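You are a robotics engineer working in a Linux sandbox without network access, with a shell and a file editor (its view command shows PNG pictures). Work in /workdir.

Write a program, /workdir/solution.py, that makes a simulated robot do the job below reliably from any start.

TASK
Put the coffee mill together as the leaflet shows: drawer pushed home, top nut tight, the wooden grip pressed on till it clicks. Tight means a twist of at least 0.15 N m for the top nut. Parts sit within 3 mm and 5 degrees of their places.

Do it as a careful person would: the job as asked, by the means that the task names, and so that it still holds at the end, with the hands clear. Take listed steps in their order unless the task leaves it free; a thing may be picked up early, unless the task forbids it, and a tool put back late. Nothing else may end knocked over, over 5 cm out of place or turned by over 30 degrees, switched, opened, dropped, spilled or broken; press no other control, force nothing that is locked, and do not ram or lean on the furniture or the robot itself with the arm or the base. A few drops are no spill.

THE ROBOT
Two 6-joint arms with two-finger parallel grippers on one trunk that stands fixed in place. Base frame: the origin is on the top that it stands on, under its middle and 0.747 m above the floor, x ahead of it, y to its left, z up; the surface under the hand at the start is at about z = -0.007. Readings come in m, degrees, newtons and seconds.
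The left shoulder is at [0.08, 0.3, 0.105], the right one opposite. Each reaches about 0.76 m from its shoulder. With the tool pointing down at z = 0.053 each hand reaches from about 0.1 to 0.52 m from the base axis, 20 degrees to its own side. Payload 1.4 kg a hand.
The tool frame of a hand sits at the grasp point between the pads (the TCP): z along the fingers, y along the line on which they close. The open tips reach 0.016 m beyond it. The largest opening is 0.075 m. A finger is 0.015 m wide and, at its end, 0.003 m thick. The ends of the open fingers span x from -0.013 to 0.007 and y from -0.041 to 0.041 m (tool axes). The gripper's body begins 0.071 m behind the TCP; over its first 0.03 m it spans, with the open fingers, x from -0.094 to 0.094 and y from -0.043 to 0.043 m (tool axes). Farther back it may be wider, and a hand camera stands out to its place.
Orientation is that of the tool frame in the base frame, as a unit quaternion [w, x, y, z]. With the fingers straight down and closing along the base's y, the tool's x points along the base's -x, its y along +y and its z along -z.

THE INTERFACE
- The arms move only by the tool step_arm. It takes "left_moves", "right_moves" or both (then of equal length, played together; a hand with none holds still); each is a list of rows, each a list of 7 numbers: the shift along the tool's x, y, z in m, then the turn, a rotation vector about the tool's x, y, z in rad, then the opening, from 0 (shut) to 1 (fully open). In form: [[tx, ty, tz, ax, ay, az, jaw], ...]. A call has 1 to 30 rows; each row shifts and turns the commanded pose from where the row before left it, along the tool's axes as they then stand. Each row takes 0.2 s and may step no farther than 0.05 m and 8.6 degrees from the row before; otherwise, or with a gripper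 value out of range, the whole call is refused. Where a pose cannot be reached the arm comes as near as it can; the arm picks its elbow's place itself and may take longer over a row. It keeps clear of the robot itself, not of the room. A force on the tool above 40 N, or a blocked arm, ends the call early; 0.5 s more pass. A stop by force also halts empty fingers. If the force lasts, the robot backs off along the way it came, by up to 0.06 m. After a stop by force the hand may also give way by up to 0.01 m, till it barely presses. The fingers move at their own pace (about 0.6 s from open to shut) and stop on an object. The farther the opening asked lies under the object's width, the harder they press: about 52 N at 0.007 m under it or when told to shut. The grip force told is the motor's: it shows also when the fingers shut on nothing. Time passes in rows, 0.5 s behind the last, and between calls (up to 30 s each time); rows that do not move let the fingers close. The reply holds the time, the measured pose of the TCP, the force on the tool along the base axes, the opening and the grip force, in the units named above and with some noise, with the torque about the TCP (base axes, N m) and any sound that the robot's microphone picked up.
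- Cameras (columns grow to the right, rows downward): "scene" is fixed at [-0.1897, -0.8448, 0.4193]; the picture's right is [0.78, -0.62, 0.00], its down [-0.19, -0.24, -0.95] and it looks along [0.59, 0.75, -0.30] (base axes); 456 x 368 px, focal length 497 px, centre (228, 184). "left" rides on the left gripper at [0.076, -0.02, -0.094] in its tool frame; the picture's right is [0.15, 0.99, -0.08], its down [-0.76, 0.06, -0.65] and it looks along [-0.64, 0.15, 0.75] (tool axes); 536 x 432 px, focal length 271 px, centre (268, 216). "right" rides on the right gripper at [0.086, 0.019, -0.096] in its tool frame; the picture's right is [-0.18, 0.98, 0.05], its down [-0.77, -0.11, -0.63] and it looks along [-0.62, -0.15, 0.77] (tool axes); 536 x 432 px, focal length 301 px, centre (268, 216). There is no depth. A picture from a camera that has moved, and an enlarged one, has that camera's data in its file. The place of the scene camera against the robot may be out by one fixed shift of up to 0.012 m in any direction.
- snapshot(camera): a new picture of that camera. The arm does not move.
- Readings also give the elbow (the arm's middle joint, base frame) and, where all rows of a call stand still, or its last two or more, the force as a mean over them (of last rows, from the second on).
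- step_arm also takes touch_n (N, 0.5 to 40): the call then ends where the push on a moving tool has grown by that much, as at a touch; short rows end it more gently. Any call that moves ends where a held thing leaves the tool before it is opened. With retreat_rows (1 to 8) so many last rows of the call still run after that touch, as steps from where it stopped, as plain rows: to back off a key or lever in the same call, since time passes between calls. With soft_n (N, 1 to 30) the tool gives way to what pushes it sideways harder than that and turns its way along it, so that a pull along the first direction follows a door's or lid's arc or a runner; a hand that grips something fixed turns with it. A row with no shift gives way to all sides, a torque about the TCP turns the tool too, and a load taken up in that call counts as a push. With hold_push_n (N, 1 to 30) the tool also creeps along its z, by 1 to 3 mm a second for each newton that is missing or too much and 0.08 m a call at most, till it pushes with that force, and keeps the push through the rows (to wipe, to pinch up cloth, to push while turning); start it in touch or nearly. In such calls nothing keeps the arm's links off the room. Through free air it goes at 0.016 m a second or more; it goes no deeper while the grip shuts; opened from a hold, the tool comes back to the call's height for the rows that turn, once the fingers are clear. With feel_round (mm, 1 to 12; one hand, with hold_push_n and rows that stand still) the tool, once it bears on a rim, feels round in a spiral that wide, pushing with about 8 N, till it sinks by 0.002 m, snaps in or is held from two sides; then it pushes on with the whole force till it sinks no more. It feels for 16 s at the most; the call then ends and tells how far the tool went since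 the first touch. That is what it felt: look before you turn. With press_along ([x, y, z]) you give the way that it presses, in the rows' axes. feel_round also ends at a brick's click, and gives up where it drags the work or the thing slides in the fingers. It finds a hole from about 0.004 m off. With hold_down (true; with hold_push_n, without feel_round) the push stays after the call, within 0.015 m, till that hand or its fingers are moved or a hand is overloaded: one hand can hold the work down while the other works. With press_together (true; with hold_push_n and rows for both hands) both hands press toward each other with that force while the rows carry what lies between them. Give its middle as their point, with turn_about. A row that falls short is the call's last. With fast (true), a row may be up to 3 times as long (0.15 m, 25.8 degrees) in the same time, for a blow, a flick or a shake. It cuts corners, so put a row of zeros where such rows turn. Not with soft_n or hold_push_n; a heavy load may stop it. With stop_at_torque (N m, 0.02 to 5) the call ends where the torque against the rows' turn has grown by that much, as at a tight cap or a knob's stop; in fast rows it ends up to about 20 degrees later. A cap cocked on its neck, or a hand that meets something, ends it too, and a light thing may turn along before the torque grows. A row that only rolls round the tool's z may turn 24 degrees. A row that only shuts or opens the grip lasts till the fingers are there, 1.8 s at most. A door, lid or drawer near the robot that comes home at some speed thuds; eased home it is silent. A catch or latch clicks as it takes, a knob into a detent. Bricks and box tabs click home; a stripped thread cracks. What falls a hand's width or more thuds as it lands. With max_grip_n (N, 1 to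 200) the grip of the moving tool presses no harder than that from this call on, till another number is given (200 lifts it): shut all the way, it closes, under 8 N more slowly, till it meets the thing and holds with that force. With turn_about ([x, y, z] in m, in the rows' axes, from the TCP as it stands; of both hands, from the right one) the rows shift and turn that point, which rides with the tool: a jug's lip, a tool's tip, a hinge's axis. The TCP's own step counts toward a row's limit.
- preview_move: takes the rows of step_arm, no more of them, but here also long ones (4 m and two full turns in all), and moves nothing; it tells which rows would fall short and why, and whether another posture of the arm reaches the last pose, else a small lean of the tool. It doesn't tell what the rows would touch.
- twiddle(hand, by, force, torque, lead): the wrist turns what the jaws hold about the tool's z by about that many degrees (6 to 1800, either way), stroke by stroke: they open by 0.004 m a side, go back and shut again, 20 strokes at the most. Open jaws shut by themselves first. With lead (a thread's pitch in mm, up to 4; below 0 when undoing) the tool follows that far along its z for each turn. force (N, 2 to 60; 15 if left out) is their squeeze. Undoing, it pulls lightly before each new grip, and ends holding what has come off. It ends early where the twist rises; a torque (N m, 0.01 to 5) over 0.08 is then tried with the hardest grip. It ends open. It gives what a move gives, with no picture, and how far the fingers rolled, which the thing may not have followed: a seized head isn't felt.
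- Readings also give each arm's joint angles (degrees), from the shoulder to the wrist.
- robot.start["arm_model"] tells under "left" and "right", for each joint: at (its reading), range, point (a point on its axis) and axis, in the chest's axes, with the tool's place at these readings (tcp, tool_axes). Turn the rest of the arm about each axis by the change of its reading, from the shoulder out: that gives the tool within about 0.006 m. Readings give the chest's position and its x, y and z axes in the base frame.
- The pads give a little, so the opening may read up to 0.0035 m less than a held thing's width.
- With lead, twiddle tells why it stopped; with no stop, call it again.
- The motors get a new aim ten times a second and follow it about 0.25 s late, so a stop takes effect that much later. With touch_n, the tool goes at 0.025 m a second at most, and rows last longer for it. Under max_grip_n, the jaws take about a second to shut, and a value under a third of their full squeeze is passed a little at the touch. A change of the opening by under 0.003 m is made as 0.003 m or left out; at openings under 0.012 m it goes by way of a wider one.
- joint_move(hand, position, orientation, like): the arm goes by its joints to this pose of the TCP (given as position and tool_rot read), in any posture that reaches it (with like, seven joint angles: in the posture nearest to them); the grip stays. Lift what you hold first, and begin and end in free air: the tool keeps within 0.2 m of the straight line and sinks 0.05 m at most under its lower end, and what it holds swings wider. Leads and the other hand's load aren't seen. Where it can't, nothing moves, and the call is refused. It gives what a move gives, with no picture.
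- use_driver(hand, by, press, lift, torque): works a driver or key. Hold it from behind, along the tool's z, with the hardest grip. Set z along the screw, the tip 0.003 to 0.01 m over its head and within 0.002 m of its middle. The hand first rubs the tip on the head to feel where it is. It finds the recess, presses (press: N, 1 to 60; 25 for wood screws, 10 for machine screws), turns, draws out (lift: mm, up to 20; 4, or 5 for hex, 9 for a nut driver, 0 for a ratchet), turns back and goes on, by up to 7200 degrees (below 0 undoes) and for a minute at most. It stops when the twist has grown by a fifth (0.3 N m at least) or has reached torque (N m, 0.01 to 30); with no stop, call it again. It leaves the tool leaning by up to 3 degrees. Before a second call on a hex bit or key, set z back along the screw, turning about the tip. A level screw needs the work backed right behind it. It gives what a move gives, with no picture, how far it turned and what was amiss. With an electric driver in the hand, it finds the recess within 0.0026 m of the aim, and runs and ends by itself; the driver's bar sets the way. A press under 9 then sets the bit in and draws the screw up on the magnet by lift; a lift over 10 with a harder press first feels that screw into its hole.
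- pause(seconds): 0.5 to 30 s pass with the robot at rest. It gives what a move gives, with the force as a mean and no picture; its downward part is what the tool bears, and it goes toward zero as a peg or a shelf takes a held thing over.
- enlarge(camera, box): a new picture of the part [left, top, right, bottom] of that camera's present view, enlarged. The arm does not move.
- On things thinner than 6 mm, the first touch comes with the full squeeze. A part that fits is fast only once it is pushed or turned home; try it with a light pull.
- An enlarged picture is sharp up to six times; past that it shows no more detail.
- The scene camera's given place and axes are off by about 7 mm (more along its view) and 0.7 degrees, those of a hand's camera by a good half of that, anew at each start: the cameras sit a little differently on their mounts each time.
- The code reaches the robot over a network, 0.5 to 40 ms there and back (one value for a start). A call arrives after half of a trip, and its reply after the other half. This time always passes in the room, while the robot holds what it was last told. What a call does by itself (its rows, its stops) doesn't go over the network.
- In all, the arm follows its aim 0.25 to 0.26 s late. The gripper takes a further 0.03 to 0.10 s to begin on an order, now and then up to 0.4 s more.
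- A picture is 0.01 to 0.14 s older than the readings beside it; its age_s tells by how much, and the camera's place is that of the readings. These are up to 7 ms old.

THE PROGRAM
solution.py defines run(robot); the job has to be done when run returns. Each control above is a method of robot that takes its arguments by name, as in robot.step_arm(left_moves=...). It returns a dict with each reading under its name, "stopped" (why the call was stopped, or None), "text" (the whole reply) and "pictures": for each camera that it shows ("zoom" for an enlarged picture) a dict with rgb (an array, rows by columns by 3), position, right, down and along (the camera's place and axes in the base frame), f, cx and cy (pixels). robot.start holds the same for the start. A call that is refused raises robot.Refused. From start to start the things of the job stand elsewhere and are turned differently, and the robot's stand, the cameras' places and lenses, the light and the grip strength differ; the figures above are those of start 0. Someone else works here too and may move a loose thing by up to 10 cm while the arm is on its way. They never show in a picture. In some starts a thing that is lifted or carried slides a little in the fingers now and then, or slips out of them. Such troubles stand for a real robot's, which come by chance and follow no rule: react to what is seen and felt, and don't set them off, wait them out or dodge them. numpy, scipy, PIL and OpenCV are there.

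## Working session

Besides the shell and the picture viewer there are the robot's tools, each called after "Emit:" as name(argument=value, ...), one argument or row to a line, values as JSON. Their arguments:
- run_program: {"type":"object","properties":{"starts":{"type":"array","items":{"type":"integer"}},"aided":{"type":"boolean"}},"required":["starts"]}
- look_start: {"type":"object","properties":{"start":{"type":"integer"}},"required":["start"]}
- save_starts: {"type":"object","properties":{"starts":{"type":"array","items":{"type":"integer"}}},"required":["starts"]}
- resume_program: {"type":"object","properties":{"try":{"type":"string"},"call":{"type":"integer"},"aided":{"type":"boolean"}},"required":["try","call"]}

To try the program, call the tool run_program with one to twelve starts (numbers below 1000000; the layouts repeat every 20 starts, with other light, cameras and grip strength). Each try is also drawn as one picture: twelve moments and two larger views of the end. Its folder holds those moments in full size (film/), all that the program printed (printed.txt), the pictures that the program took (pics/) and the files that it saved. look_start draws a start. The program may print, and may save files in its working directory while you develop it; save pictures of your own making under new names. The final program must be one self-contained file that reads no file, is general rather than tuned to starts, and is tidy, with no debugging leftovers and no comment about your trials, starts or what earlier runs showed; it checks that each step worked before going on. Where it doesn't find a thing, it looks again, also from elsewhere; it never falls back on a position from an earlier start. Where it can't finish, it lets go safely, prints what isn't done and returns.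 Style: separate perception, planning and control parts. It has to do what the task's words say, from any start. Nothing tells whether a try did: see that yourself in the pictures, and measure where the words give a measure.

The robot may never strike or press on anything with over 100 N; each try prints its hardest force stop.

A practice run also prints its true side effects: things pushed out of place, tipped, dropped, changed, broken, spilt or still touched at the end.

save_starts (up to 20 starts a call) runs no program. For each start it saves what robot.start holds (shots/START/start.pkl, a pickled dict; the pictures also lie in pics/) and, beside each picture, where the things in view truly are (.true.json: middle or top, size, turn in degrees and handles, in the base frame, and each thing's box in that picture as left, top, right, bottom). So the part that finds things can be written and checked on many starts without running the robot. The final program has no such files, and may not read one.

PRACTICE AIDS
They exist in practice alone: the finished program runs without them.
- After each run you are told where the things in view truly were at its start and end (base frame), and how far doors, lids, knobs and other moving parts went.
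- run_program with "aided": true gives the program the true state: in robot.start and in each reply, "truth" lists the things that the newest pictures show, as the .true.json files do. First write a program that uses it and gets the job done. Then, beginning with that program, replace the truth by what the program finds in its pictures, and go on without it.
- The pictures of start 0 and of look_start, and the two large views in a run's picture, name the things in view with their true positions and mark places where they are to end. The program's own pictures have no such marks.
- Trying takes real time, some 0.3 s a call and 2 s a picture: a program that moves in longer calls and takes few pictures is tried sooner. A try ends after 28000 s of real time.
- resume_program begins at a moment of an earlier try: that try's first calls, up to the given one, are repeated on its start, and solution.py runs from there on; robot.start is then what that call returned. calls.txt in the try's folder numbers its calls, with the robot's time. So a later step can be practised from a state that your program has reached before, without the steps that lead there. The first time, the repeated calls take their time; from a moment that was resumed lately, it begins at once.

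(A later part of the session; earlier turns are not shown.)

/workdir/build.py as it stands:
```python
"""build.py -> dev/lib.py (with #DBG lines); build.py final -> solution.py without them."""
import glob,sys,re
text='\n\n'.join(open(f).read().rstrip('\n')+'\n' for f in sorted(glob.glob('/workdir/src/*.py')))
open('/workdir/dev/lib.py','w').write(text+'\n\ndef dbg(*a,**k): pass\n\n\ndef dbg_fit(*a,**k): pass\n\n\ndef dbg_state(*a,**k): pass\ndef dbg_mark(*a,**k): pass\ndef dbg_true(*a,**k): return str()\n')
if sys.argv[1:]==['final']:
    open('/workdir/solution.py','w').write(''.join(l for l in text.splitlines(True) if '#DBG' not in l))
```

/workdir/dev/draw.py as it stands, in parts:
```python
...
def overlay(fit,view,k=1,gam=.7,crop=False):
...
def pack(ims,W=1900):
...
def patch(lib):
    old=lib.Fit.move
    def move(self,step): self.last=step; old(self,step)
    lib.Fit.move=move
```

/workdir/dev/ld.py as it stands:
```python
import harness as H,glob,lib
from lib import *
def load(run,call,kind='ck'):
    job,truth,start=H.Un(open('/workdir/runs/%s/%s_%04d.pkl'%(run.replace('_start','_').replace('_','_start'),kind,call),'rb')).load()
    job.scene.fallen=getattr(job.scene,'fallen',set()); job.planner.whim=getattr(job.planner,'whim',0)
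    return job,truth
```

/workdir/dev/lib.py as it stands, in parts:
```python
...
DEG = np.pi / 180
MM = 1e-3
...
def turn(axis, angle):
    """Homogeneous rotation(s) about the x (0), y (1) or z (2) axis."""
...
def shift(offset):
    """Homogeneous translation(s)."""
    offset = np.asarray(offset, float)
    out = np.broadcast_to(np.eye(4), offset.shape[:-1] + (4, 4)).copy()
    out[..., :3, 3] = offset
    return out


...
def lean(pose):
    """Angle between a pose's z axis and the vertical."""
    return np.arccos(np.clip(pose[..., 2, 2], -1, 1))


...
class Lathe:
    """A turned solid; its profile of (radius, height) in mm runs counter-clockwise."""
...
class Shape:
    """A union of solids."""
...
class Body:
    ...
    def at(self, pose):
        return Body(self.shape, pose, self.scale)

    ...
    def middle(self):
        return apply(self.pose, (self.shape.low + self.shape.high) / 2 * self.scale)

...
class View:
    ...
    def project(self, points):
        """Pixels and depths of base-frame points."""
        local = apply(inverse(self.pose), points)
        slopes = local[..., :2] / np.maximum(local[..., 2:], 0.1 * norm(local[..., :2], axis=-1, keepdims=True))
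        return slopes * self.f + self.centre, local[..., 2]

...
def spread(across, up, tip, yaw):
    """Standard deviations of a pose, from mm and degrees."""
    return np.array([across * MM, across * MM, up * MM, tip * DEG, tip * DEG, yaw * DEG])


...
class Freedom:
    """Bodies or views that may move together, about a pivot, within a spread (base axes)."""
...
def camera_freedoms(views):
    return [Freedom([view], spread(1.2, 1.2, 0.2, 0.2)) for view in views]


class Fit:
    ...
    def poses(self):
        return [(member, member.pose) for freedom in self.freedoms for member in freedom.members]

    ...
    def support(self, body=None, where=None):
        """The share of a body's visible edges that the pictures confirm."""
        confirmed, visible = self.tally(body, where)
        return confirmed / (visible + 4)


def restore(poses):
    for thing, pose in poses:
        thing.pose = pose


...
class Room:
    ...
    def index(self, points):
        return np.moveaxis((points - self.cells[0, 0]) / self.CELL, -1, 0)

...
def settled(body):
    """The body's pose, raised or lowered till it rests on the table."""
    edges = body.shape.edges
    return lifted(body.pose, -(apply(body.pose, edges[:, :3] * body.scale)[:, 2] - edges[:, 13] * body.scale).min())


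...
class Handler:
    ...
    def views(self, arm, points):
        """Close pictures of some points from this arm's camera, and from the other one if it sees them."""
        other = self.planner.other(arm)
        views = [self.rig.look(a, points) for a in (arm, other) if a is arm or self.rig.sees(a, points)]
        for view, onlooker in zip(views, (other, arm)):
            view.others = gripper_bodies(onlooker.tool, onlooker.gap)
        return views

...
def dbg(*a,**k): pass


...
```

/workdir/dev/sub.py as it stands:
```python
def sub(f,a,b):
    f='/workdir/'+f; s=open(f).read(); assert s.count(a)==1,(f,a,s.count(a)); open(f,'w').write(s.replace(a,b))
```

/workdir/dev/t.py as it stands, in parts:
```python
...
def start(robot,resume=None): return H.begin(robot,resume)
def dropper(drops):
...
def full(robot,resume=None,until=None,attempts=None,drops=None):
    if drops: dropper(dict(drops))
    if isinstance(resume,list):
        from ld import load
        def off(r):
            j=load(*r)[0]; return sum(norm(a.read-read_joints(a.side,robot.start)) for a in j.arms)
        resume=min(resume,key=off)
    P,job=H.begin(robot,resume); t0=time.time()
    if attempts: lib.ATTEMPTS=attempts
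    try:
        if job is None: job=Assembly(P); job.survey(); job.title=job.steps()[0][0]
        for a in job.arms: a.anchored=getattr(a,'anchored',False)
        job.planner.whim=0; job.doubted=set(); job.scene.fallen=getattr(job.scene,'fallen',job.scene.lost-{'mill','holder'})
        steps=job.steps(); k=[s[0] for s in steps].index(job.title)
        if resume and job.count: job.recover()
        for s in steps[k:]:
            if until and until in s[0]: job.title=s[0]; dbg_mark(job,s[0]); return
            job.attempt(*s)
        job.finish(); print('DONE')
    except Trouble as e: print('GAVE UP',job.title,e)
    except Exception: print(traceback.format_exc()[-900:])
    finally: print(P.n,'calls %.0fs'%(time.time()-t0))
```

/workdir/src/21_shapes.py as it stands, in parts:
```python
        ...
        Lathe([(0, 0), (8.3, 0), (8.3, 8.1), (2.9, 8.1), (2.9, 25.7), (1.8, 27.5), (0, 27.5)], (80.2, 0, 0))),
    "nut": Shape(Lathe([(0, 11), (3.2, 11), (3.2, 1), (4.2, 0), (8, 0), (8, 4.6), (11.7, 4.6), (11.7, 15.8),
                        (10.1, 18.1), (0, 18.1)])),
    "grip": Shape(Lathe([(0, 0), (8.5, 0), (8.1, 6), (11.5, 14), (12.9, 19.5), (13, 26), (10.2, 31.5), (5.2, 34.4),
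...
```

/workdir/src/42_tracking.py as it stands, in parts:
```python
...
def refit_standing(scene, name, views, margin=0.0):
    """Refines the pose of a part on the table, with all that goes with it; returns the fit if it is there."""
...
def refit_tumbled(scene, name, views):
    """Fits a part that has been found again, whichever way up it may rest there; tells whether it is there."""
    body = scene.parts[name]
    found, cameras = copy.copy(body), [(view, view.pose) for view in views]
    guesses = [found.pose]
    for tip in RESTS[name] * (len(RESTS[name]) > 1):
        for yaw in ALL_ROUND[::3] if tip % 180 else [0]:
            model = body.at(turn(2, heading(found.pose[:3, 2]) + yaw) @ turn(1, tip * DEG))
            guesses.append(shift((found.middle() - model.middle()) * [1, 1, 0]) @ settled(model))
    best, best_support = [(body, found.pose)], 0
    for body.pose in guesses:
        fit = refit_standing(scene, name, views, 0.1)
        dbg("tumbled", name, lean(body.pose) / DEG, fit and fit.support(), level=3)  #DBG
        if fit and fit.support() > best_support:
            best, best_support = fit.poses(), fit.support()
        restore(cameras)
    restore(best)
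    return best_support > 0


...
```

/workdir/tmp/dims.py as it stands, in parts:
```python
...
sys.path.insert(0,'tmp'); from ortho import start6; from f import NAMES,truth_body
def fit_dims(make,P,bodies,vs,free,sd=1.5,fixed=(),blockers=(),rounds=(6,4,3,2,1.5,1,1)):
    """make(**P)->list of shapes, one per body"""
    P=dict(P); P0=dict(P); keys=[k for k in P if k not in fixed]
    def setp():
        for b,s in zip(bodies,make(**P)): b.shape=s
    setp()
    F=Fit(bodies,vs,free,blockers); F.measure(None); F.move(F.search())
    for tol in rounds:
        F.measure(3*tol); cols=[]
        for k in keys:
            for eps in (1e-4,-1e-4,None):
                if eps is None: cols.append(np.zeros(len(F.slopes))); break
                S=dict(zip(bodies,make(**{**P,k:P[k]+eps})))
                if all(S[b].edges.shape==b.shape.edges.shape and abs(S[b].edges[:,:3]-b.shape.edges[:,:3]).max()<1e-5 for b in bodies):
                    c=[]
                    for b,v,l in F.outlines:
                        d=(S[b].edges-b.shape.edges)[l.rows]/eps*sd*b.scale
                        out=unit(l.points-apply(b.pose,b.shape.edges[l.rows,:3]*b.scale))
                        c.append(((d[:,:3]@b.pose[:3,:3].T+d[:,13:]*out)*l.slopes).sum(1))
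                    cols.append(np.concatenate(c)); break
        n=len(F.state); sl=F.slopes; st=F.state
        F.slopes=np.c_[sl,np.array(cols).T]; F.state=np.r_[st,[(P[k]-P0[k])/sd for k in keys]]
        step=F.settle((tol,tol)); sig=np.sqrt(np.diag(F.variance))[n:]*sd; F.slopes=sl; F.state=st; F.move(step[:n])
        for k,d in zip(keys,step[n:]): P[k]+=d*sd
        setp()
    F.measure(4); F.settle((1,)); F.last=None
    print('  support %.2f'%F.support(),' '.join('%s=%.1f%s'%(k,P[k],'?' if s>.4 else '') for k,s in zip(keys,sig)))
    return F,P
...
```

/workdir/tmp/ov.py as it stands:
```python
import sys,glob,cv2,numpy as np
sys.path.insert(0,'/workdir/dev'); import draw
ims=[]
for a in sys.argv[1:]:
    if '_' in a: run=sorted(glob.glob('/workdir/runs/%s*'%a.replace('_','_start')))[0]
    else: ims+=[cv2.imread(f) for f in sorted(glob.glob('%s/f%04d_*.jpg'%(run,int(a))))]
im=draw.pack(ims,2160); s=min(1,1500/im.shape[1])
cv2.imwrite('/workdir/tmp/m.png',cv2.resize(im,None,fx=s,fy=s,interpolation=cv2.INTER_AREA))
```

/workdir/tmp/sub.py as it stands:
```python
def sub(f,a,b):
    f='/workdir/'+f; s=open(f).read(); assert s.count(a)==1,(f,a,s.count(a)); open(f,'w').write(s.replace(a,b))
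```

```bash
cd /workdir && W=130 ./ev 052_126 398 700 'fit|gap|tumbled' | head -70
```

```text
400 MARK put the nut on
419 search nut .62 [196.9 -143.3 5.5 .2]
423 fit f0423_1_nut nut .60 | [-.6 0 -.1 1.8 .5 0] [-.1 0 -.4 -.1 0 0]
423 tumbled nut 2.05 .60
423 fit f0423_2_nut nut .63 | [-.6 0 -3.3 -6.3 -4.4 0] [-.2 -.1 -.1 0 0 0]
423 tumbled nut 7.70 .63
423 fit f0423_3_nut nut .43 | [-1.6 1.3 -4.7 -3.9 -6. -6.9] [-.4 .2 -.5 0 .1 .1]
423 tumbled nut 90.00 None
423 fit f0423_4_nut nut .42 | [-1.7 0 -4.8 5.5 -5.7 16.8] [-.2 .3 -.1 0 0 0]
423 tumbled nut 90.00 None
423 fit f0423_5_nut nut .37 | [-3.5 .8 -2.5 1. -1.1 -5.] [-.8 .9 .3 .1 .1 .1]
423 tumbled nut 90.00 None
423 fit f0423_6_nut nut .41 | [-1.3 .4 -3.2 2.2 -.5 1.8] [-.4 1. .3 .2 0 0]
423 tumbled nut 90.00 None
423 fit f0423_7_nut nut .45 | [-.6 .3 -3.3 2. 1.3 .1] [-.3 .3 .5 .1 0 0]
423 tumbled nut 90.00 None
423 fit f0423_8_nut nut .44 | [0 1. -3.2 .3 1. 4.9] [-1.2 .1 .1 0 .1 .2]
423 tumbled nut 90.00 None
423 fit f0423_9_nut nut .42 | [.9 2.4 -4.2 .1 -.4 -5.5] [.2 .3 .3 .1 0 0]
423 tumbled nut 90.00 None
423 fit f0423_10_nut nut .43 | [-.5 2.5 -2.9 -.2 -.1 2.8] [-.2 .9 .1 .1 0 0]
423 tumbled nut 90.00 None
423 fit f0423_11_nut nut .58 | [-.7 -.1 -.6 -.2 1.3 0] [-.1 -.3 -.7 0 0 0]
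423 tumbled nut 178.72 .58
426 fit f0426_12_mill mill .74 | [-1.1 0 -.3 0 0 .1] [.1 3.6 -.8 .1 -.1 .2]
426 take nut right .36
430 fit f0430_13_nut nut .59 | [1.4 .1 1.3 4.4 -11. 0] [.2 -.2 .2 -.1 0 0]
438 fit f0438_14_nut nut .71 | [-1.2 .2 -3.3 2.6 13.9 0] [-.1 .3 -.3 .1 0 0]
441 gap 22.80 23.30
444 fit f0444_15_nut nut .55 | [-.3 .8 1.8 -4.4 5.3 0] [-.2 .1 -.2 0 0 0]
447 fit f0447_16_nut_mill nut .36 mill .00 drawer .00 shaft .79 ring .22 hopper .84 crank .83 | [.2 -.7 .2 -.1 .9 0] [.9 .9 .5 0 0
447 TROUBLE the nut doesn't show in the hand as it should
447 MARK put the nut on
452 fit f0452_17_mill mill .66 | [.5 0 .5 0 0 -.1]
455 fit f0455_18_nut_mill nut .44 mill .00 drawer .00 shaft .69 ring .32 hopper .81 crank .82 | [1.2 .3 .1 1.1 2. 0] [1. .3 0 0 0 
459 fit f0459_19_nut_mill nut .36 mill .00 drawer .00 shaft .71 ring .20 hopper .83 crank .85 | [0 -.1 -.1 -.1 .1 0] [-.3 .5 0 0 0
459 TROUBLE the nut doesn't show in the hand as it should
459 MARK put the nut on
464 fit f0464_20_mill mill .61 | [-1.3 -.6 -.1 0 0 0]
467 fit f0467_21_nut_mill nut .34 mill .18 drawer .00 shaft .76 ring .44 hopper .80 crank .84 | [-.3 -.4 0 0 .5 0] [.8 .8 -.2 0 0 
467 TROUBLE the nut doesn't show in the hand as it should
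467 MARK put the nut on
472 fit f0472_22_mill mill .72 | [1.1 -1. -.9 0 0 .2]
475 fit f0475_23_nut nut .51 | [-.5 .1 -.1 .6 1.2 0] [.3 .4 .3 0 0 0]
482 fit f0482_24_nut nut .55 | [-1.1 -2.4 -.6 0 0 0] [-.8 -.8 1.4 -.2 .2 0]
574 fit f0574_25_lid lid .83 | [1.3 -.1 -.7 0 0 0] [-.5 -.3 .7 -.1 0 0] [.4 .2 -.8 -.1 -.1 0] [.3 1.2 1.2 0 -.2 .1]
574 fit f0574_26_collar collar .79 | [.3 .7 -.7 0 0 0] [-.2 .6 .9 .1 0 0] [.1 -.2 .8 0 0 0] [.3 0 .6 0 0 0]
574 fit f0574_27_holder holder .95 | [.4 .2 .7 0 0 .5] [.2 -.1 -.1 0 0 0] [.1 .4 -.1 .1 0 0] [.5 .1 -.4 0 0 0]
574 fit f0574_28_grip grip .89 | [.4 0 -.3 0 0 .1] [0 .3 .2 0 0 0] [.2 -.1 .2 0 0 0] [-.1 .1 .3 0 0 0]
574 fit f0574_29_nut nut .84 | [1.9 1.7 -.8 0 0 0] [.1 .6 .4 .1 0 0] [0 -.2 .5 0 0 0] [.1 0 .8 .1 -.1 0]
576 fit f0576_30_mill mill .60 | [-1.9 .9 .2 0 0 0]
576 take nut right .67
580 fit f0580_31_nut nut .51 | [.3 .8 -1.2 0 0 0] [0 0 0 0 0 0]
586 fit f0586_32_nut nut .46 | [.7 -.1 -.3 0 0 0] [0 0 0 0 0 0]
588 gap 22.30 23.30
591 fit f0591_33_nut nut .50 | [4.7 6.2 -2.2 8.9 -16. 0] [0 0 0 0 0 0]
592 TROUBLE a pose is out of the right arm's reach
592 MARK put the nut on
596 fit f0596_34_mill mill .70 | [3. -.3 -.1 0 0 -.1]
599 fit f0599_35_nut nut .45 | [-2.4 -3.5 3.1 -.6 .6 0] [.6 .6 -.6 .1 -.1 0]
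606 fit f0606_36_nut nut .43 | [-2.2 -.9 -.3 0 0 0] [-1.2 -.4 .7 -.1 .2 -.1]
606 TROUBLE the nut isn't where it was
```

```bash
cd /workdir && cat dev/draw.py; cat > tmp/a.py <<'EOF'
from ld import *
import draw
job,truth=load('052_126',423,'vol'); views=job.volume
ims=[cv2.imread('runs/052_start126/f0423_11_nut.jpg')[...,::-1]]
nut=job.parts['nut']
for v in views:
    p=v.project(nut.middle()[None])[0][0].astype(int); print(v.size,p,v.f)
    ims.append(cv2.resize(v.rgb[p[1]-110:p[1]+110,p[0]-110:p[0]+110],None,fx=2.4,fy=2.4,interpolation=cv2.INTER_CUBIC))
cv2.imwrite('tmp/m.png',draw.pack(ims,1100)[...,::-1])
EOF
./py tmp/a.py
```

```text
import cv2,numpy as np
def overlay(fit,view,k=1,gam=.7,crop=False):
    im=(255*(view.rgb/255)**gam).astype(np.uint8); im=cv2.resize(im,None,fx=k,fy=k,interpolation=cv2.INTER_CUBIC); i=0; allp=[]
    for b,v,l in fit.outlines:
        n=len(l.points)
        if v is view:
            import lib
            e=b.shape.edges
            st=getattr(fit,'last',None)
            px=l.pixels+l.normals*((fit.slopes[i:i+n]@st)[:,None] if st is not None else 0); allp.append(px)
            for p,h in zip((px+.5)*k-.5,fit.hits[i:i+n]): cv2.circle(im,(int(p[0]*16),int(p[1]*16)),14,(0,255,0) if h>.5 else (255,0,255),-1,cv2.LINE_AA,4)
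        i+=n
    if crop and allp:
        p=np.vstack(allp)*k; a=np.maximum(p.min(0)-15,0).astype(int); b=(p.max(0)+15).astype(int); im=im[a[1]:b[1],a[0]:b[0]]
    return im
def pack(ims,W=1900):
    rows=[[]]
    for i in ims:
        if rows[-1] and sum(j.shape[1] for j in rows[-1])+i.shape[1]>W: rows.append([])
        rows[-1].append(i)
    out=[]
    for r in rows:
        h=max(i.shape[0] for i in r); out.append(np.hstack([np.pad(i,((0,h-i.shape[0]),(0,0),(0,0))) for i in r]))
    W=max(a.shape[1] for a in out)
    return np.vstack([np.pad(a,((0,0),(0,W-a.shape[1]),(0,0))) for a in out])
def patch(lib):
    old=lib.Fit.move
    def move(self,step): self.last=step; old(self,step)
    lib.Fit.move=move
[536 432] [272 224] 1454.8
[536 432] [260 223] 1369.4
```

View /workdir/tmp/m.png

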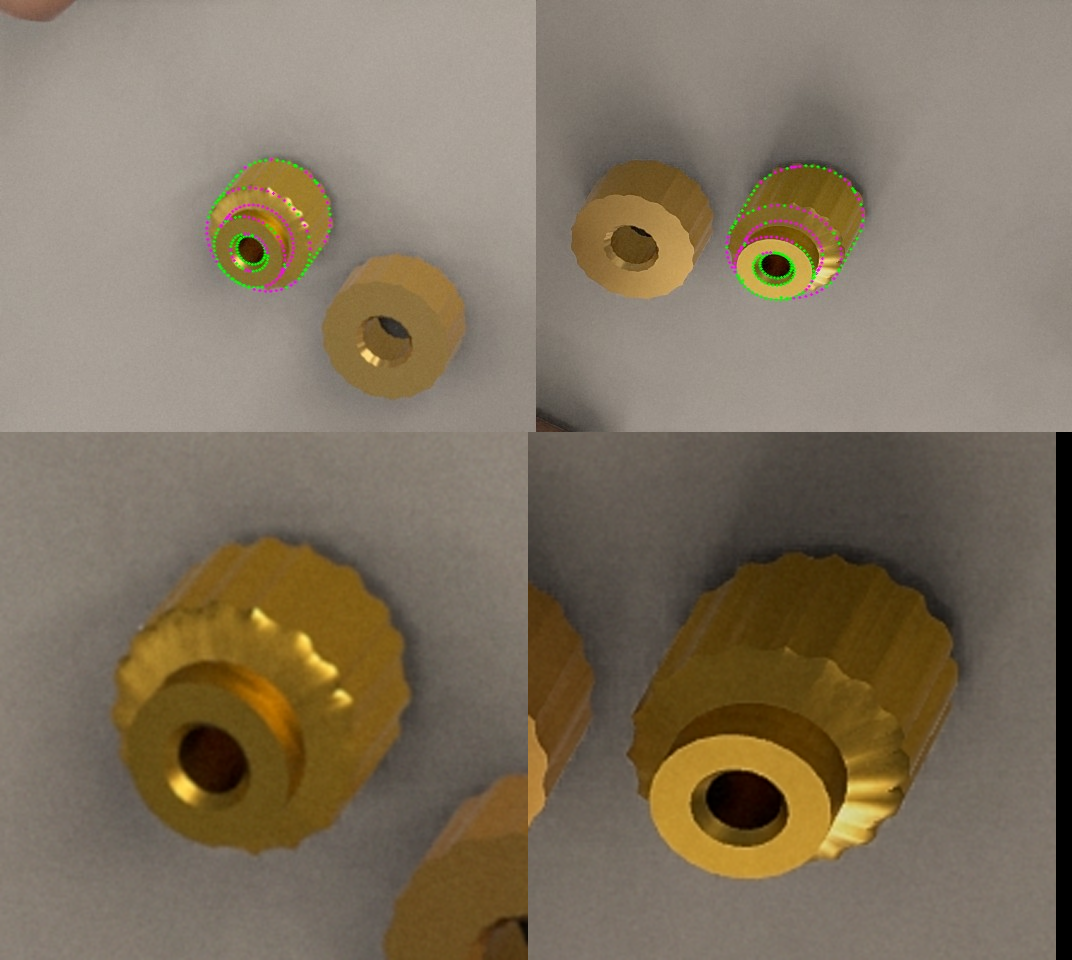

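```bash
cd /workdir && cat > tmp/a.py <<'EOF'
from ld import *
import draw,lib
lib.dbg=lib.dbg_fit=lambda *a,**k:None
draw.patch(lib)
src=open('tmp/dims.py').read(); exec(src[src.index('def fit_dims'):src.index('M={}')].replace('sig=np.sqrt(np.diag(F.variance))[n:]*sd;','sig=[0]*len(keys);'))
job,truth=load('052_126',423,'vol'); views=job.volume
nut=job.parts['nut']; print(nut.scale)
m=nut.at(turn(1,np.pi)); nut.pose=shift((nut.middle()-m.middle())*[1,1,0])@settled(m)
mk=lambda b,bc,bz,n,nz,s,r,z0,z1,c,H:[Shape(Lathe([(0,11),(b,11),(b,bz),(bc,0),(n,0),(n,nz),(r,z0),(r,z1),(c,H),(0,H)]))]
F,P=fit_dims(mk,dict(b=3.2,bc=4.2,bz=1,n=7.5,nz=3.5,s=0,r=11.7,z0=5.5,z1=15.8,c=10.1,H=18.1),[nut],views,[Freedom([nut],spread(3,.6,.3,0),nut.middle())]+camera_freedoms(views[1:]),fixed=('H','s','c','z1'),rounds=(3,2,2,1.5,1,1))
print((nut.pose-settled(nut))[2,3]/MM)
cv2.imwrite('tmp/m.png',draw.pack([draw.overlay(F,v,2.4,crop=True) for v in views],1100)[...,::-1])
EOF
./py tmp/a.py
```

```text
0.9956752789380168
  support 0.83 b=3.1 bc=4.1 bz=1.0 n=7.6 nz=3.7 r=11.8 z0=6.0
-0.011858479903679303
```

View /workdir/tmp/m.png

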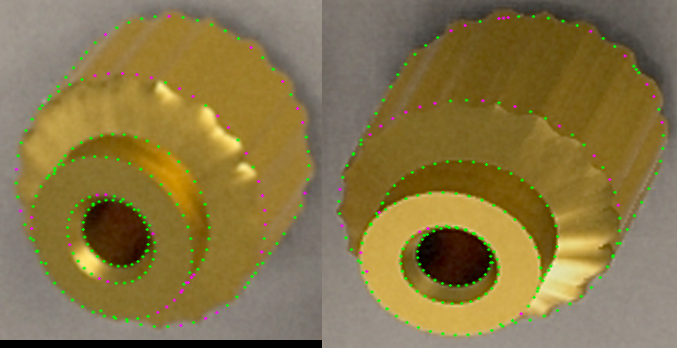

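```bash
cd /workdir && cat > tmp/e.py <<'EOF'
from sub import sub
sub('src/21_shapes.py','''Lathe([(0, 11), (3.2, 11), (3.2, 1), (4.2, 0), (8, 0), (8, 4.6), (11.7, 4.6), (11.7, 15.8),
                        (10.1, 18.1), (0, 18.1)])''','''Lathe([(0, 11), (3.1, 11), (3.1, 1), (4.1, 0), (7.6, 0), (7.6, 3.7), (11.7, 6), (11.7, 15.8),
                        (10.1, 18.1), (0, 18.1)])''')
t='src/42_tracking.py'
sub(t,'''    best, best_support = [(body, found.pose)], 0
    for body.pose in guesses:
        fit = refit_standing(scene, name, views, 0.1)
        dbg("tumbled", name, lean(body.pose) / DEG, fit and fit.support(), level=3)  #DBG
        if fit and fit.support() > best_support:
            best, best_support = fit.poses(), fit.support()
        restore(cameras)
    restore(best)
    return best_support > 0''','''    best, best_score = [(body, found.pose)], 0
    for guess in guesses:
        body.pose = guess
        fit = refit_standing(scene, name, views, 0.1)
        off_table = abs((body.pose - settled(body))[2, 3]) / MM
        dbg("tumbled", name, lean(body.pose) / DEG, fit and fit.support(), off_table, level=3)  #DBG
        if fit and (score := fit.support() - 0.03 * max(off_table - 1.5, 0)) > best_score:
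            best, best_score = fit.poses(), score
        restore(cameras)
    restore(best)
    return best_score > 0''')
EOF
./py tmp/e.py && python3 build.py
```

```text
(no output)
```

Emit:
resume_program(
  try="051_start126",
  call=398,
  aided=true,
)

```text
start 126: the program ran to its end; ended at 646 s after 94 calls; force stops 0; side effects: none; picture: runs/053_start126/film.png
truly, at the start (base frame, m): mill body middle [0.405, -0.061, 0.05], turned 104.0 degrees; mill drawer middle [0.291, 0.072, 0.016], turned 104.0 degrees; burr shaft middle [0.437, -0.176, 0.074], turned -90.0 degrees; ring burr middle [0.29, -0.121, 0.009], turned 105.0 degrees; copper hopper middle [0.425, 0.227, 0.029], turned 52.0 degrees; hopper lid middle [0.427, 0.08, 0.01], turned -22.0 degrees; thrust collar middle [0.228, -0.128, 0.004], turned -95.0 degrees; crank middle [0.354, -0.302, 0.013], turned -141.0 degrees; top nut middle [0.199, -0.227, 0.008], turned 174.0 degrees; crank grip middle [0.128, -0.162, 0.011], turned -174.0 degrees; tube cap middle [0.397, 0.321, 0.007], turned -55.0 degrees; tube cap middle [0.301, 0.371, 0.007], turned -130.0 degrees; burr holder middle [0.437, -0.176, 0.011], turned -82.0 degrees; tube cap middle [0.394, 0.44, 0.007], turned -88.0 degrees; tube cap middle [0.329, 0.438, 0.007], turned -88.0 degrees; tube cap middle [0.469, 0.464, 0.007], turned -58.0 degrees
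truly, at the end (base frame, m): mill body middle [0.274, 0.009, 0.05], turned 179.0 degrees; mill drawer middle [0.274, 0.023, 0.028], turned 179.0 degrees; burr shaft middle [0.274, 0.01, 0.128], turned -38.0 degrees; copper hopper middle [0.274, 0.01, 0.119], turned 81.0 degrees; hopper lid middle [0.427, 0.08, 0.01], turned -22.0 degrees; thrust collar middle [0.228, -0.128, 0.004], turned -95.0 degrees; crank middle [0.268, -0.031, 0.188], turned -98.0 degrees; top nut middle [0.274, 0.009, 0.203], turned 125.0 degrees; tube cap middle [0.397, 0.321, 0.007], turned -55.0 degrees; tube cap middle [0.301, 0.371, 0.007], turned -130.0 degrees; burr holder middle [0.438, -0.176, 0.011], turned -82.0 degrees; leaflet middle [0.627, -0.018, 0.123], turned -88.0 degrees; tube cap middle [0.255, 0.461, 0.007], turned -105.0 degrees; tube cap middle [0.469, 0.464, 0.007], turned -58.0 degrees
492 calls 127s
```

```bash
cd /workdir && W=130 ./ev 053_126 424 700 'fit|gap' | head -70; ./py tmp/ov.py 053_126 $(ls runs/053_start126 | grep -E '^f04[3-9].*nut' | cut -c2-5 | sort -u | sed -n '3,9p')
```

```text
424 take nut right 2.75
427 fit f0427_12_nut nut .87 | [-.3 -.9 .5 .2 -.4 0]
431 fit f0431_13_nut nut .85 | [.2 1.2 -.9 0 -.2 0]
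433 gap 22.40 23.30
435 fit f0435_14_nut nut .85 | [0 .2 .1 -.4 -.3 0]
438 fit f0438_15_nut nut .76 | [.1 -.2 -.6 -.8 -.4 0] [-1.5 0 .7 -.1 .1 -.2]
445 fit f0445_16_nut nut .59 | [3.5 -2.7 -.5 13.1 6. -.8] [-1.9 -.3 -.3 0 .1 -.3]
447 fit f0447_17_mill mill .65 | [-.6 1.7 .3 0 0 .1]
447 take nut right .00
452 fit f0452_18_nut nut .82 | [1.1 -.6 1.5 5.2 2.2 .2] [0 0 0 0 0 0]
458 fit f0458_19_nut nut .80 | [.7 .1 .1 0 .5 .3] [0 0 0 0 0 0]
461 gap 22.80 23.30
464 fit f0464_20_nut nut .84 | [-.1 -.2 -.8 0 .1 0] [0 0 0 0 0 0]
468 fit f0468_21_nut_mill nut .75 mill .00 drawer .00 shaft .69 ring .00 hopper .73 crank .74 | [.6 .1 .2 .1 .2 0] [.6 -1.6 .3 0 0
471 fit f0471_22_nut_mill nut .76 mill .00 drawer .00 shaft .66 ring .00 hopper .71 crank .71 | [0 -.1 0 .4 .1 0] [0 0 -.6 0 0 0] 
484 gate [.7 1.6 -3.9] TRUE nut c=[-.9 -2.1 204.5] yaw -54 tilt 1 z [195. 213.]
487 fit f0487_23_nut_mill nut .74 mill .00 drawer .00 shaft .61 ring .00 hopper .73 crank .68 | [-.2 0 -.1 -.1 .3 0] [-.2 .3 -.3 0
488 seat nut [.2 -.1 .6] TRUE nut c=[-.9 -2.1 204.5] yaw -54 tilt 1 z [195. 213.]
492 fit f0492_24_nut_mill nut .79 mill .00 drawer .00 shaft .59 ring .00 hopper .47 crank .69 | [-.7 -.7 .2 -.1 0 0] [-.1 -.9 -.2 
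492 placed nut [2.3 0 .5] TRUE nut c=[0 1. 204.5] yaw -54 tilt 0 z [195. 213.]
492 MARK tighten the nut
```

View /workdir/tmp/m.png

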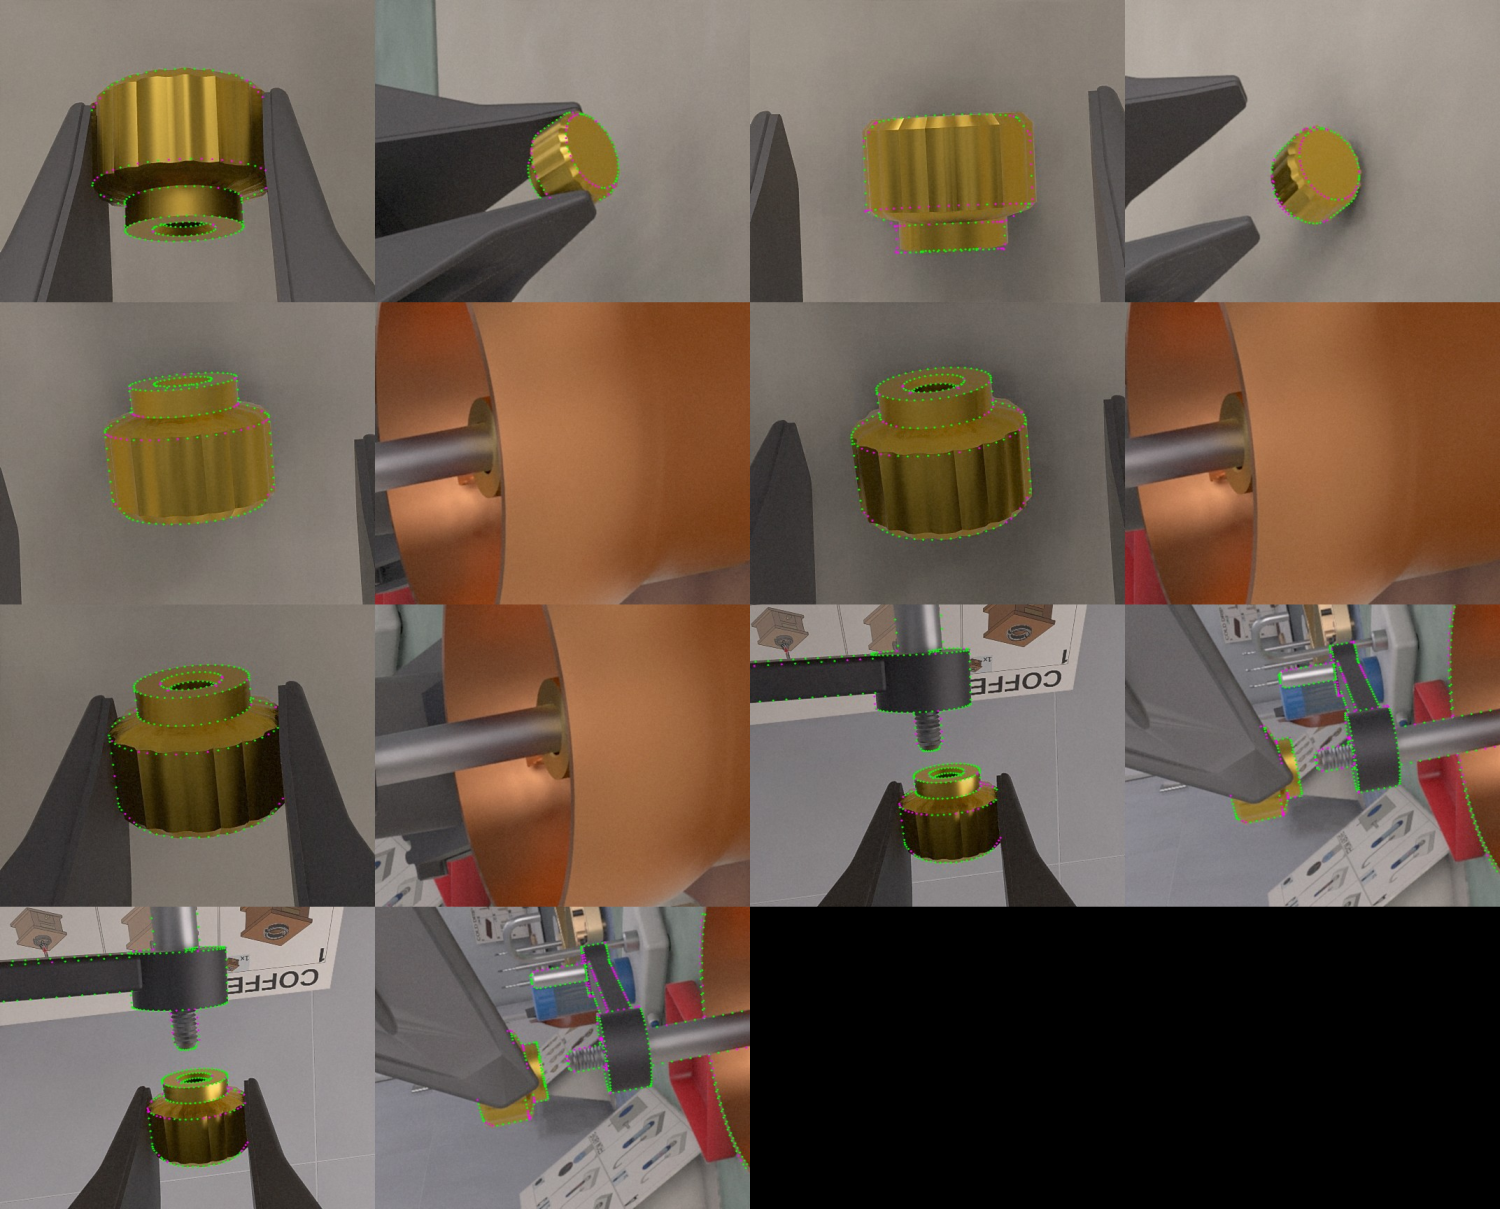

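```bash
cd /workdir && cat > tmp/e.py <<'EOF'
from sub import sub
sub('dev/t.py','''    if drops: dropper(dict(drops))''','''    if isinstance(drops,str):
        rnd=np.random.default_rng(int(abs(np.sum(robot.start['left_position'])*1e4+np.sum(robot.start['right_tool_rot'])*1e6)))
        drops={n:rnd.uniform(.15,.7) for n in drops.split()}
    if drops: dropper(dict(drops))''')
EOF
./py tmp/e.py && ./st "until='tighten',attempts=7,drops='drawer shaft ring hopper lid collar crank nut'"
```

```text
(no output)
```

Emit:
run_program(
  starts=[131,132,133,134],
  aided=true,
)

```text
start 131: the program ran to its end; ended at 2176 s after 1187 calls; force stops 0; side effects: cm knob on the floor; picture: runs/054_start131/film.png
truly, at the start (base frame, m): mill body middle [0.446, 0.024, 0.047], turned 155.0 degrees; mill drawer middle [0.217, 0.274, 0.013], turned -37.0 degrees; burr shaft middle [0.47, -0.125, 0.071], turned -91.0 degrees; ring burr middle [0.363, -0.354, 0.006], turned 98.0 degrees; copper hopper middle [0.199, 0.118, 0.026], turned -112.0 degrees; hopper lid middle [0.412, 0.177, 0.007], turned 100.0 degrees; thrust collar middle [0.366, -0.21, 0.001], turned 42.0 degrees; crank middle [0.614, -0.268, 0.01], turned 85.0 degrees; top nut middle [0.424, -0.177, 0.005], turned 110.0 degrees; crank grip middle [0.319, -0.123, 0.008], turned 59.0 degrees; tube cap middle [0.353, 0.347, 0.005], turned -66.0 degrees; tube cap middle [0.416, 0.406, 0.005], turned -103.0 degrees; tube cap middle [0.476, 0.425, 0.005], turned -71.0 degrees; burr holder middle [0.47, -0.125, 0.008], turned -92.0 degrees; tube cap middle [0.337, 0.492, 0.005], turned -117.0 degrees; tube cap middle [0.397, 0.516, 0.005], turned -103.0 degrees
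truly, at the end (base frame, m): mill body middle [0.297, 0.001, 0.047], turned -59.0 degrees; mill drawer middle [0.286, -0.006, 0.025], turned -59.0 degrees; burr shaft middle [0.296, 0.001, 0.123], turned 119.0 degrees; ring burr middle [0.31, -0.13, 0.016], turned -150.0 degrees; copper hopper middle [0.199, 0.118, 0.026], turned -112.0 degrees; hopper lid middle [0.412, 0.177, 0.007], turned 100.0 degrees; thrust collar middle [0.366, -0.21, 0.001], turned 42.0 degrees; crank middle [0.614, -0.268, 0.01], turned 85.0 degrees; top nut middle [0.426, -0.178, 0.005], turned 111.0 degrees; tube cap middle [0.353, 0.347, 0.005], turned -66.0 degrees; tube cap middle [0.235, 0.399, 0.005], turned -32.0 degrees; tube cap middle [0.416, 0.406, 0.005], turned -103.0 degrees; tube cap middle [0.337, 0.492, 0.005], turned -117.0 degrees; tube cap middle [0.22, 0.524, 0.005], turned -124.0 degrees; tube cap middle [0.476, 0.425, 0.005], turned -71.0 degrees; tube cap middle [0.397, 0.516, 0.005], turned -103.0 degrees
To put the drawer in: an arm was stopped in row 12 (right hand): the held thing left the tool; the commanded pose is now the measured one.
To put the drawer in: the collar isn't where it was.
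To put the drawer in: dropped.
To put the shaft on: dropped.
To put the shaft on: the holder isn't where it was.
To put the ring on: an arm was stopped in row 4 (right hand): the held thing left the tool; the commanded pose is now the measured one.
To put the ring on: dropped.
To put the ring on: can't find the ring.
To put the ring on: can't find the ring.
To put the ring on: can't find the ring.
To put the ring on: neither arm can get at it.
To put the ring on: neither arm can get at it.
GAVE UP put the ring on it didn't work in 7 attempts
1187 calls 1916s

start 132: the program ran to its end; ended at 2500 s after 1601 calls; force stops 0; side effects: none; picture: runs/054_start132/film.png
truly, at the start (base frame, m): mill body middle [0.395, -0.044, 0.053], turned -92.0 degrees; mill drawer middle [0.15, 0.056, 0.018], turned -176.0 degrees; burr shaft middle [0.381, -0.255, 0.077], turned 14.0 degrees; ring burr middle [0.364, -0.39, 0.01], turned -51.0 degrees; copper hopper middle [0.405, 0.253, 0.031], turned -19.0 degrees; hopper lid middle [0.382, 0.11, 0.011], turned -29.0 degrees; thrust collar middle [0.304, 0.003, 0.005], turned 118.0 degrees; crank middle [0.256, -0.143, 0.014], turned 151.0 degrees; top nut middle [0.364, -0.152, 0.009], turned 127.0 degrees; crank grip middle [0.519, -0.322, 0.012], turned -124.0 degrees; tube cap middle [0.403, 0.338, 0.008], turned -95.0 degrees; burr holder middle [0.381, -0.255, 0.012], turned -104.0 degrees; tube cap middle [0.479, 0.322, 0.008], turned -102.0 degrees; tube cap middle [0.399, 0.404, 0.008], turned -95.0 degrees; tube cap middle [0.463, 0.399, 0.008], turned -95.0 degrees; tube cap middle [0.273, 0.339, 0.008], turned -57.0 degrees
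truly, at the end (base frame, m): mill body middle [0.298, -0.004, 0.053], turned -180.0 degrees; burr shaft middle [0.298, -0.003, 0.132], turned 59.0 degrees; copper hopper middle [0.298, -0.002, 0.123], turned 62.0 degrees; hopper lid middle [0.298, -0.002, 0.16], turned 155.0 degrees; thrust collar middle [0.298, -0.002, 0.176], turned 2.0 degrees; crank middle [0.276, -0.039, 0.193], turned -121.0 degrees; top nut middle [0.297, -0.003, 0.209], turned 143.0 degrees; crank grip middle [0.526, -0.331, 0.012], turned -53.0 degrees; tube cap middle [0.273, 0.339, 0.008], turned -57.0 degrees; burr holder middle [0.382, -0.255, 0.012], turned -103.0 degrees; leaflet middle [0.609, -0.039, 0.125], turned -93.0 degrees; tube cap middle [0.403, 0.338, 0.008], turned -95.0 degrees; tube cap middle [0.479, 0.322, 0.008], turned -102.0 degrees; tube cap middle [0.302, 0.409, 0.008], turned -106.0 degrees; tube cap middle [0.399, 0.404, 0.008], turned -95.0 degrees; tube cap middle [0.463, 0.399, 0.008], turned -95.0 degrees
To put the drawer in: dropped.
To put the drawer in: dropped.
To put the drawer in: dropped.
To put the shaft on: dropped.
To put the shaft on: can't find the shaft.
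To put the shaft on: the shaft doesn't show in the hand as it should.
To put the shaft on: the mill has shifted.
To put the ring on: dropped.
To put the hopper on: dropped.
To put the hopper on: the hopper has shifted.
To put the hopper on: the hopper has shifted.
To put the lid on: the lid has shifted.
To put the lid on: the lid doesn't sit right.
To put the collar on: an arm was stopped short.
To put the crank on: dropped.
To put the nut on: dropped.
1601 calls 2376s

start 133: the program ran to its end; ended at 657 s after 411 calls; force stops 0; side effects: cm shaft is still touched; picture: runs/054_start133/film.png
truly, at the start (base frame, m): mill body middle [0.425, -0.062, 0.042], turned 22.0 degrees; mill drawer middle [0.187, 0.066, 0.008], turned -143.0 degrees; burr shaft middle [0.396, -0.202, 0.066], turned 97.0 degrees; ring burr middle [0.26, -0.251, 0.001], turned 138.0 degrees; copper hopper middle [0.386, 0.25, 0.021], turned -112.0 degrees; hopper lid middle [0.423, 0.128, 0.002], turned -89.0 degrees; thrust collar middle [0.468, -0.23, -0.004], turned -72.0 degrees; crank middle [0.509, -0.321, 0.005], turned -75.0 degrees; top nut middle [0.331, -0.14, 0.0], turned 98.0 degrees; crank grip middle [0.373, -0.287, 0.003], turned -26.0 degrees; tube cap middle [0.431, 0.322, -0.001], turned -46.0 degrees; tube cap middle [0.368, 0.334, -0.001], turned -55.0 degrees; burr holder middle [0.396, -0.202, 0.003], turned -93.0 degrees; tube cap middle [0.501, 0.369, -0.001], turned -82.0 degrees; tube cap middle [0.267, 0.305, -0.001], turned -135.0 degrees; tube cap middle [0.443, 0.438, -0.001], turned -81.0 degrees
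truly, at the end (base frame, m): mill body middle [0.323, 0.001, 0.042], turned -60.0 degrees; mill drawer middle [0.311, -0.006, 0.02], turned -60.0 degrees; burr shaft middle [0.322, 0.005, 0.173], turned -175.0 degrees; ring burr middle [0.26, -0.251, 0.001], turned 138.0 degrees; copper hopper middle [0.386, 0.25, 0.021], turned -112.0 degrees; hopper lid middle [0.423, 0.128, 0.002], turned -89.0 degrees; thrust collar middle [0.468, -0.23, -0.004], turned -72.0 degrees; crank middle [0.509, -0.321, 0.005], turned -75.0 degrees; crank grip middle [0.37, -0.293, 0.003], turned -90.0 degrees; dose stand middle [0.283, 0.667, 0.011], turned -101.0 degrees; tube cap middle [0.226, 0.403, -0.001], turned -53.0 degrees; burr holder middle [0.398, -0.201, 0.003], turned -93.0 degrees; tube cap middle [0.341, 0.444, -0.001], turned -75.0 degrees; leaflet middle [0.653, -0.026, 0.12], turned -86.0 degrees; tube cap middle [0.267, 0.305, -0.001], turned -135.0 degrees; tube cap middle [0.368, 0.334, -0.001], turned -55.0 degrees
To put the drawer in: dropped.
To put the shaft on: dropped.
To put the shaft on: the shaft doesn't show in the hand as it should.
To put the shaft on: the shaft doesn't show in the hand as it should.
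To put the shaft on: neither arm can get at it.
To put the shaft on: neither arm can get at it.
To put the shaft on: neither arm can get at it.
To put the shaft on: neither arm can get at it.
GAVE UP put the shaft on it didn't work in 7 attempts
411 calls 653s

start 134: the program ran to its end; ended at 1309 s after 768 calls; force stops 0; side effects: bc tue cap was pushed out of place; picture: runs/054_start134/film.png
truly, at the start (base frame, m): mill body middle [0.363, 0.01, 0.047], turned 169.0 degrees; mill drawer middle [0.484, 0.148, 0.014], turned -36.0 degrees; burr shaft middle [0.44, -0.214, 0.072], turned -36.0 degrees; ring burr middle [0.364, -0.12, 0.007], turned 111.0 degrees; copper hopper middle [0.643, 0.245, 0.027], turned 121.0 degrees; hopper lid middle [0.3, 0.183, 0.007], turned -39.0 degrees; thrust collar middle [0.436, -0.13, 0.002], turned -178.0 degrees; crank middle [0.251, -0.182, 0.01], turned 93.0 degrees; top nut middle [0.258, 0.003, 0.005], turned 70.0 degrees; crank grip middle [0.339, -0.304, 0.008], turned -110.0 degrees; tube cap middle [0.425, 0.349, 0.005], turned -112.0 degrees; burr holder middle [0.44, -0.214, 0.009], turned -85.0 degrees; tube cap middle [0.495, 0.331, 0.005], turned -55.0 degrees; tube cap middle [0.299, 0.393, 0.005], turned -121.0 degrees; tube cap middle [0.411, 0.453, 0.005], turned -97.0 degrees; tube cap middle [0.569, 0.352, 0.005], turned -64.0 degrees
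truly, at the end (base frame, m): mill body middle [0.295, 0.019, 0.047], turned -120.0 degrees; mill drawer middle [0.284, 0.026, 0.025], turned -120.0 degrees; burr shaft middle [0.295, 0.02, 0.125], turned 58.0 degrees; ring burr middle [0.328, -0.127, 0.017], turned 87.0 degrees; copper hopper middle [0.643, 0.245, 0.027], turned 121.0 degrees; hopper lid middle [0.3, 0.183, 0.007], turned -39.0 degrees; thrust collar middle [0.441, -0.121, 0.002], turned 176.0 degrees; crank middle [0.251, -0.182, 0.01], turned 93.0 degrees; top nut middle [0.19, -0.079, 0.008], turned -140.0 degrees; crank grip middle [0.339, -0.304, 0.008], turned -110.0 degrees; tube cap middle [0.299, 0.393, 0.005], turned -121.0 degrees; tube cap middle [0.425, 0.349, 0.005], turned -112.0 degrees; tube cap middle [0.411, 0.453, 0.005], turned -97.0 degrees; burr holder middle [0.441, -0.215, 0.009], turned -86.0 degrees; tube cap middle [0.374, 0.506, 0.005], turned -116.0 degrees; tube cap middle [0.476, 0.424, 0.005], turned -43.0 degrees
To put the drawer in: dropped.
To put the drawer in: dropped.
To put the shaft on: dropped.
To put the ring on: dropped.
To put the ring on: the ring has shifted.
To put the ring on: neither arm can get at it.
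To put the ring on: neither arm can get at it.
To put the ring on: neither arm can get at it.
To put the ring on: neither arm can get at it.
To put the ring on: neither arm can get at it.
GAVE UP put the ring on it didn't work in 7 attempts
768 calls 1324s
```

```bash
cd /workdir; for s in 131 133 134; do echo == $s; W=150 ./ev 054_$s 72 | grep -vE " (MARK|out|gate|site) " | sed 's/; the commanded.*//' | grep -v "TEXT stopped" | grep -v "^72 search"; done
```

```text
== 131
74 take mill right 2.99
94 TROUBLE an arm was stopped in row 12 (right hand): the held thing left the tool
114 search mill .68 [338.9 1.4 51.1 0]
121 take mill right 3.38
126 TROUBLE the collar isn't where it was
145 search collar .69 [352.7 -211.4 6.3 2.8]
152 take mill right 3.43
179 take drawer left 5.50
195 TEXT dropped drawer [237.4 209.7 29.7]
196 TROUBLE dropped
217 search drawer .67 [206.1 271.6 18.4 .2]
303 take drawer left 6.16
332 take drawer right 2.37
416 take shaft right .15
433 MOVED burr holder [.472, -.125, .008] [.478, -.139, .008] -92.00 -70.00
433 TEXT dropped shaft [335.7 -19. 135.2]
434 TROUBLE dropped
453 search shaft .49 [406.8 -136.7 10.9 95.7]
459 take shaft right 2.14
464 TROUBLE the holder isn't where it was
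484 search holder .92 [464.8 -140.3 13.2 0]
490 take shaft right 2.29
546 seat shaft [1.4 .5 1.6] TRUE shaft c=[1.4 1.3 126.5] yaw 178 tilt 1 z [58. 197.]
550 placed shaft [.8 .6 .8] TRUE shaft c=[-.5 .1 126.5] yaw 178 tilt 0 z [58. 196.]
552 take ring right 2.53
568 TROUBLE an arm was stopped in row 4 (right hand): the held thing left the tool
590 search ring .48 [349.9 -356.1 10.6 2.7]
596 take ring right 2.56
613 TEXT heard: thud, thud, thud
613 TEXT dropped ring [291.3 -81. 236.9]
614 TEXT heard: thud
614 TROUBLE dropped
635 search ring .44 [201.8 97.3 19.3 89.]
731 search ring .46 [330.3 -739.3 19.6 54.2]
735 TROUBLE can't find the ring
754 search ring .34 [292.2 -797. 21.7 46.8]
852 search ring .35 [236.3 636.3 21.4 89.]
857 TROUBLE can't find the ring
876 search ring .34 None
968 search ring .48 [333.4 -734.7 19.7 53.6]
972 TROUBLE can't find the ring
991 search ring .35 [277.9 -819.9 23.7 53.4]
1089 search ring .46 [332.5 -736.2 19.2 54.5]
1093 TROUBLE neither arm can get at it
1187 search grip .55 None
1187 TROUBLE neither arm can get at it
== 133
74 take drawer left 2.54
94 TEXT dropped drawer [175.3 125. 31.]
95 TROUBLE dropped
114 search drawer .73 [199.8 109.3 18.3 .1]
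120 take mill right .90
146 take drawer left 1.93
173 take drawer right .54
235 take shaft right .00
249 TEXT heard: thud
249 TEXT dropped shaft [334.1 -84.2 175.3]
250 TROUBLE dropped
268 search shaft .47 [416. -58.8 10.8 95.4]
273 take shaft right 6.69
293 TROUBLE the shaft doesn't show in the hand as it should
305 TROUBLE the shaft doesn't show in the hand as it should
354 search grip .55 None
354 TROUBLE neither arm can get at it
356 TROUBLE neither arm can get at it
358 TROUBLE neither arm can get at it
406 search grip .56 [560.7 47.9 17.8 77.9]
406 search nut .45 None
406 search ring .38 [187.3 576.7 21.2 73.]
411 TROUBLE neither arm can get at it
== 134
74 take nut right 1.00
93 TEXT dropped nut [234. 1.6 93.9]
94 TROUBLE dropped
113 search nut .68 [214.7 -14.7 11. 5.5]
120 take nut left 1.36
147 take mill left .67
180 take drawer left .18
193 TEXT dropped drawer [175.2 76.1 149.8]
194 TROUBLE dropped
217 search drawer .42 None
309 search drawer .69 [497. 280.3 18.5 .7]
315 take drawer left 3.46
343 take drawer left .34
409 take shaft right .00
427 TEXT dropped shaft [385.4 -131.4 88.8]
428 TROUBLE dropped
447 search shaft .43 [388. -109.3 11. 95.2]
453 take shaft right 1.69
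494 seat shaft [7.1 18. 1.2] TRUE shaft c=[-6.1 -2.6 146.] yaw 175 tilt 1 z [76. 215.]
518 seat shaft [1.6 .6 .5] TRUE shaft c=[-1.2 -.9 129.] yaw 178 tilt 1 z [59. 198.]
522 placed shaft [1.5 .2 .1] TRUE shaft c=[-.9 .4 129.] yaw 178 tilt 0 z [59. 198.]
524 take ring right 2.90
543 TEXT dropped ring [353.9 -146.9 63.6]
544 TROUBLE dropped
565 search ring .50 [502.6 -18.2 21. 39.2]
570 take ring right 16.13
574 TROUBLE the ring has shifted
576 TROUBLE neither arm can get at it
670 TROUBLE neither arm can get at it
672 TROUBLE neither arm can get at it
674 TROUBLE neither arm can get at it
768 TROUBLE neither arm can get at it
```

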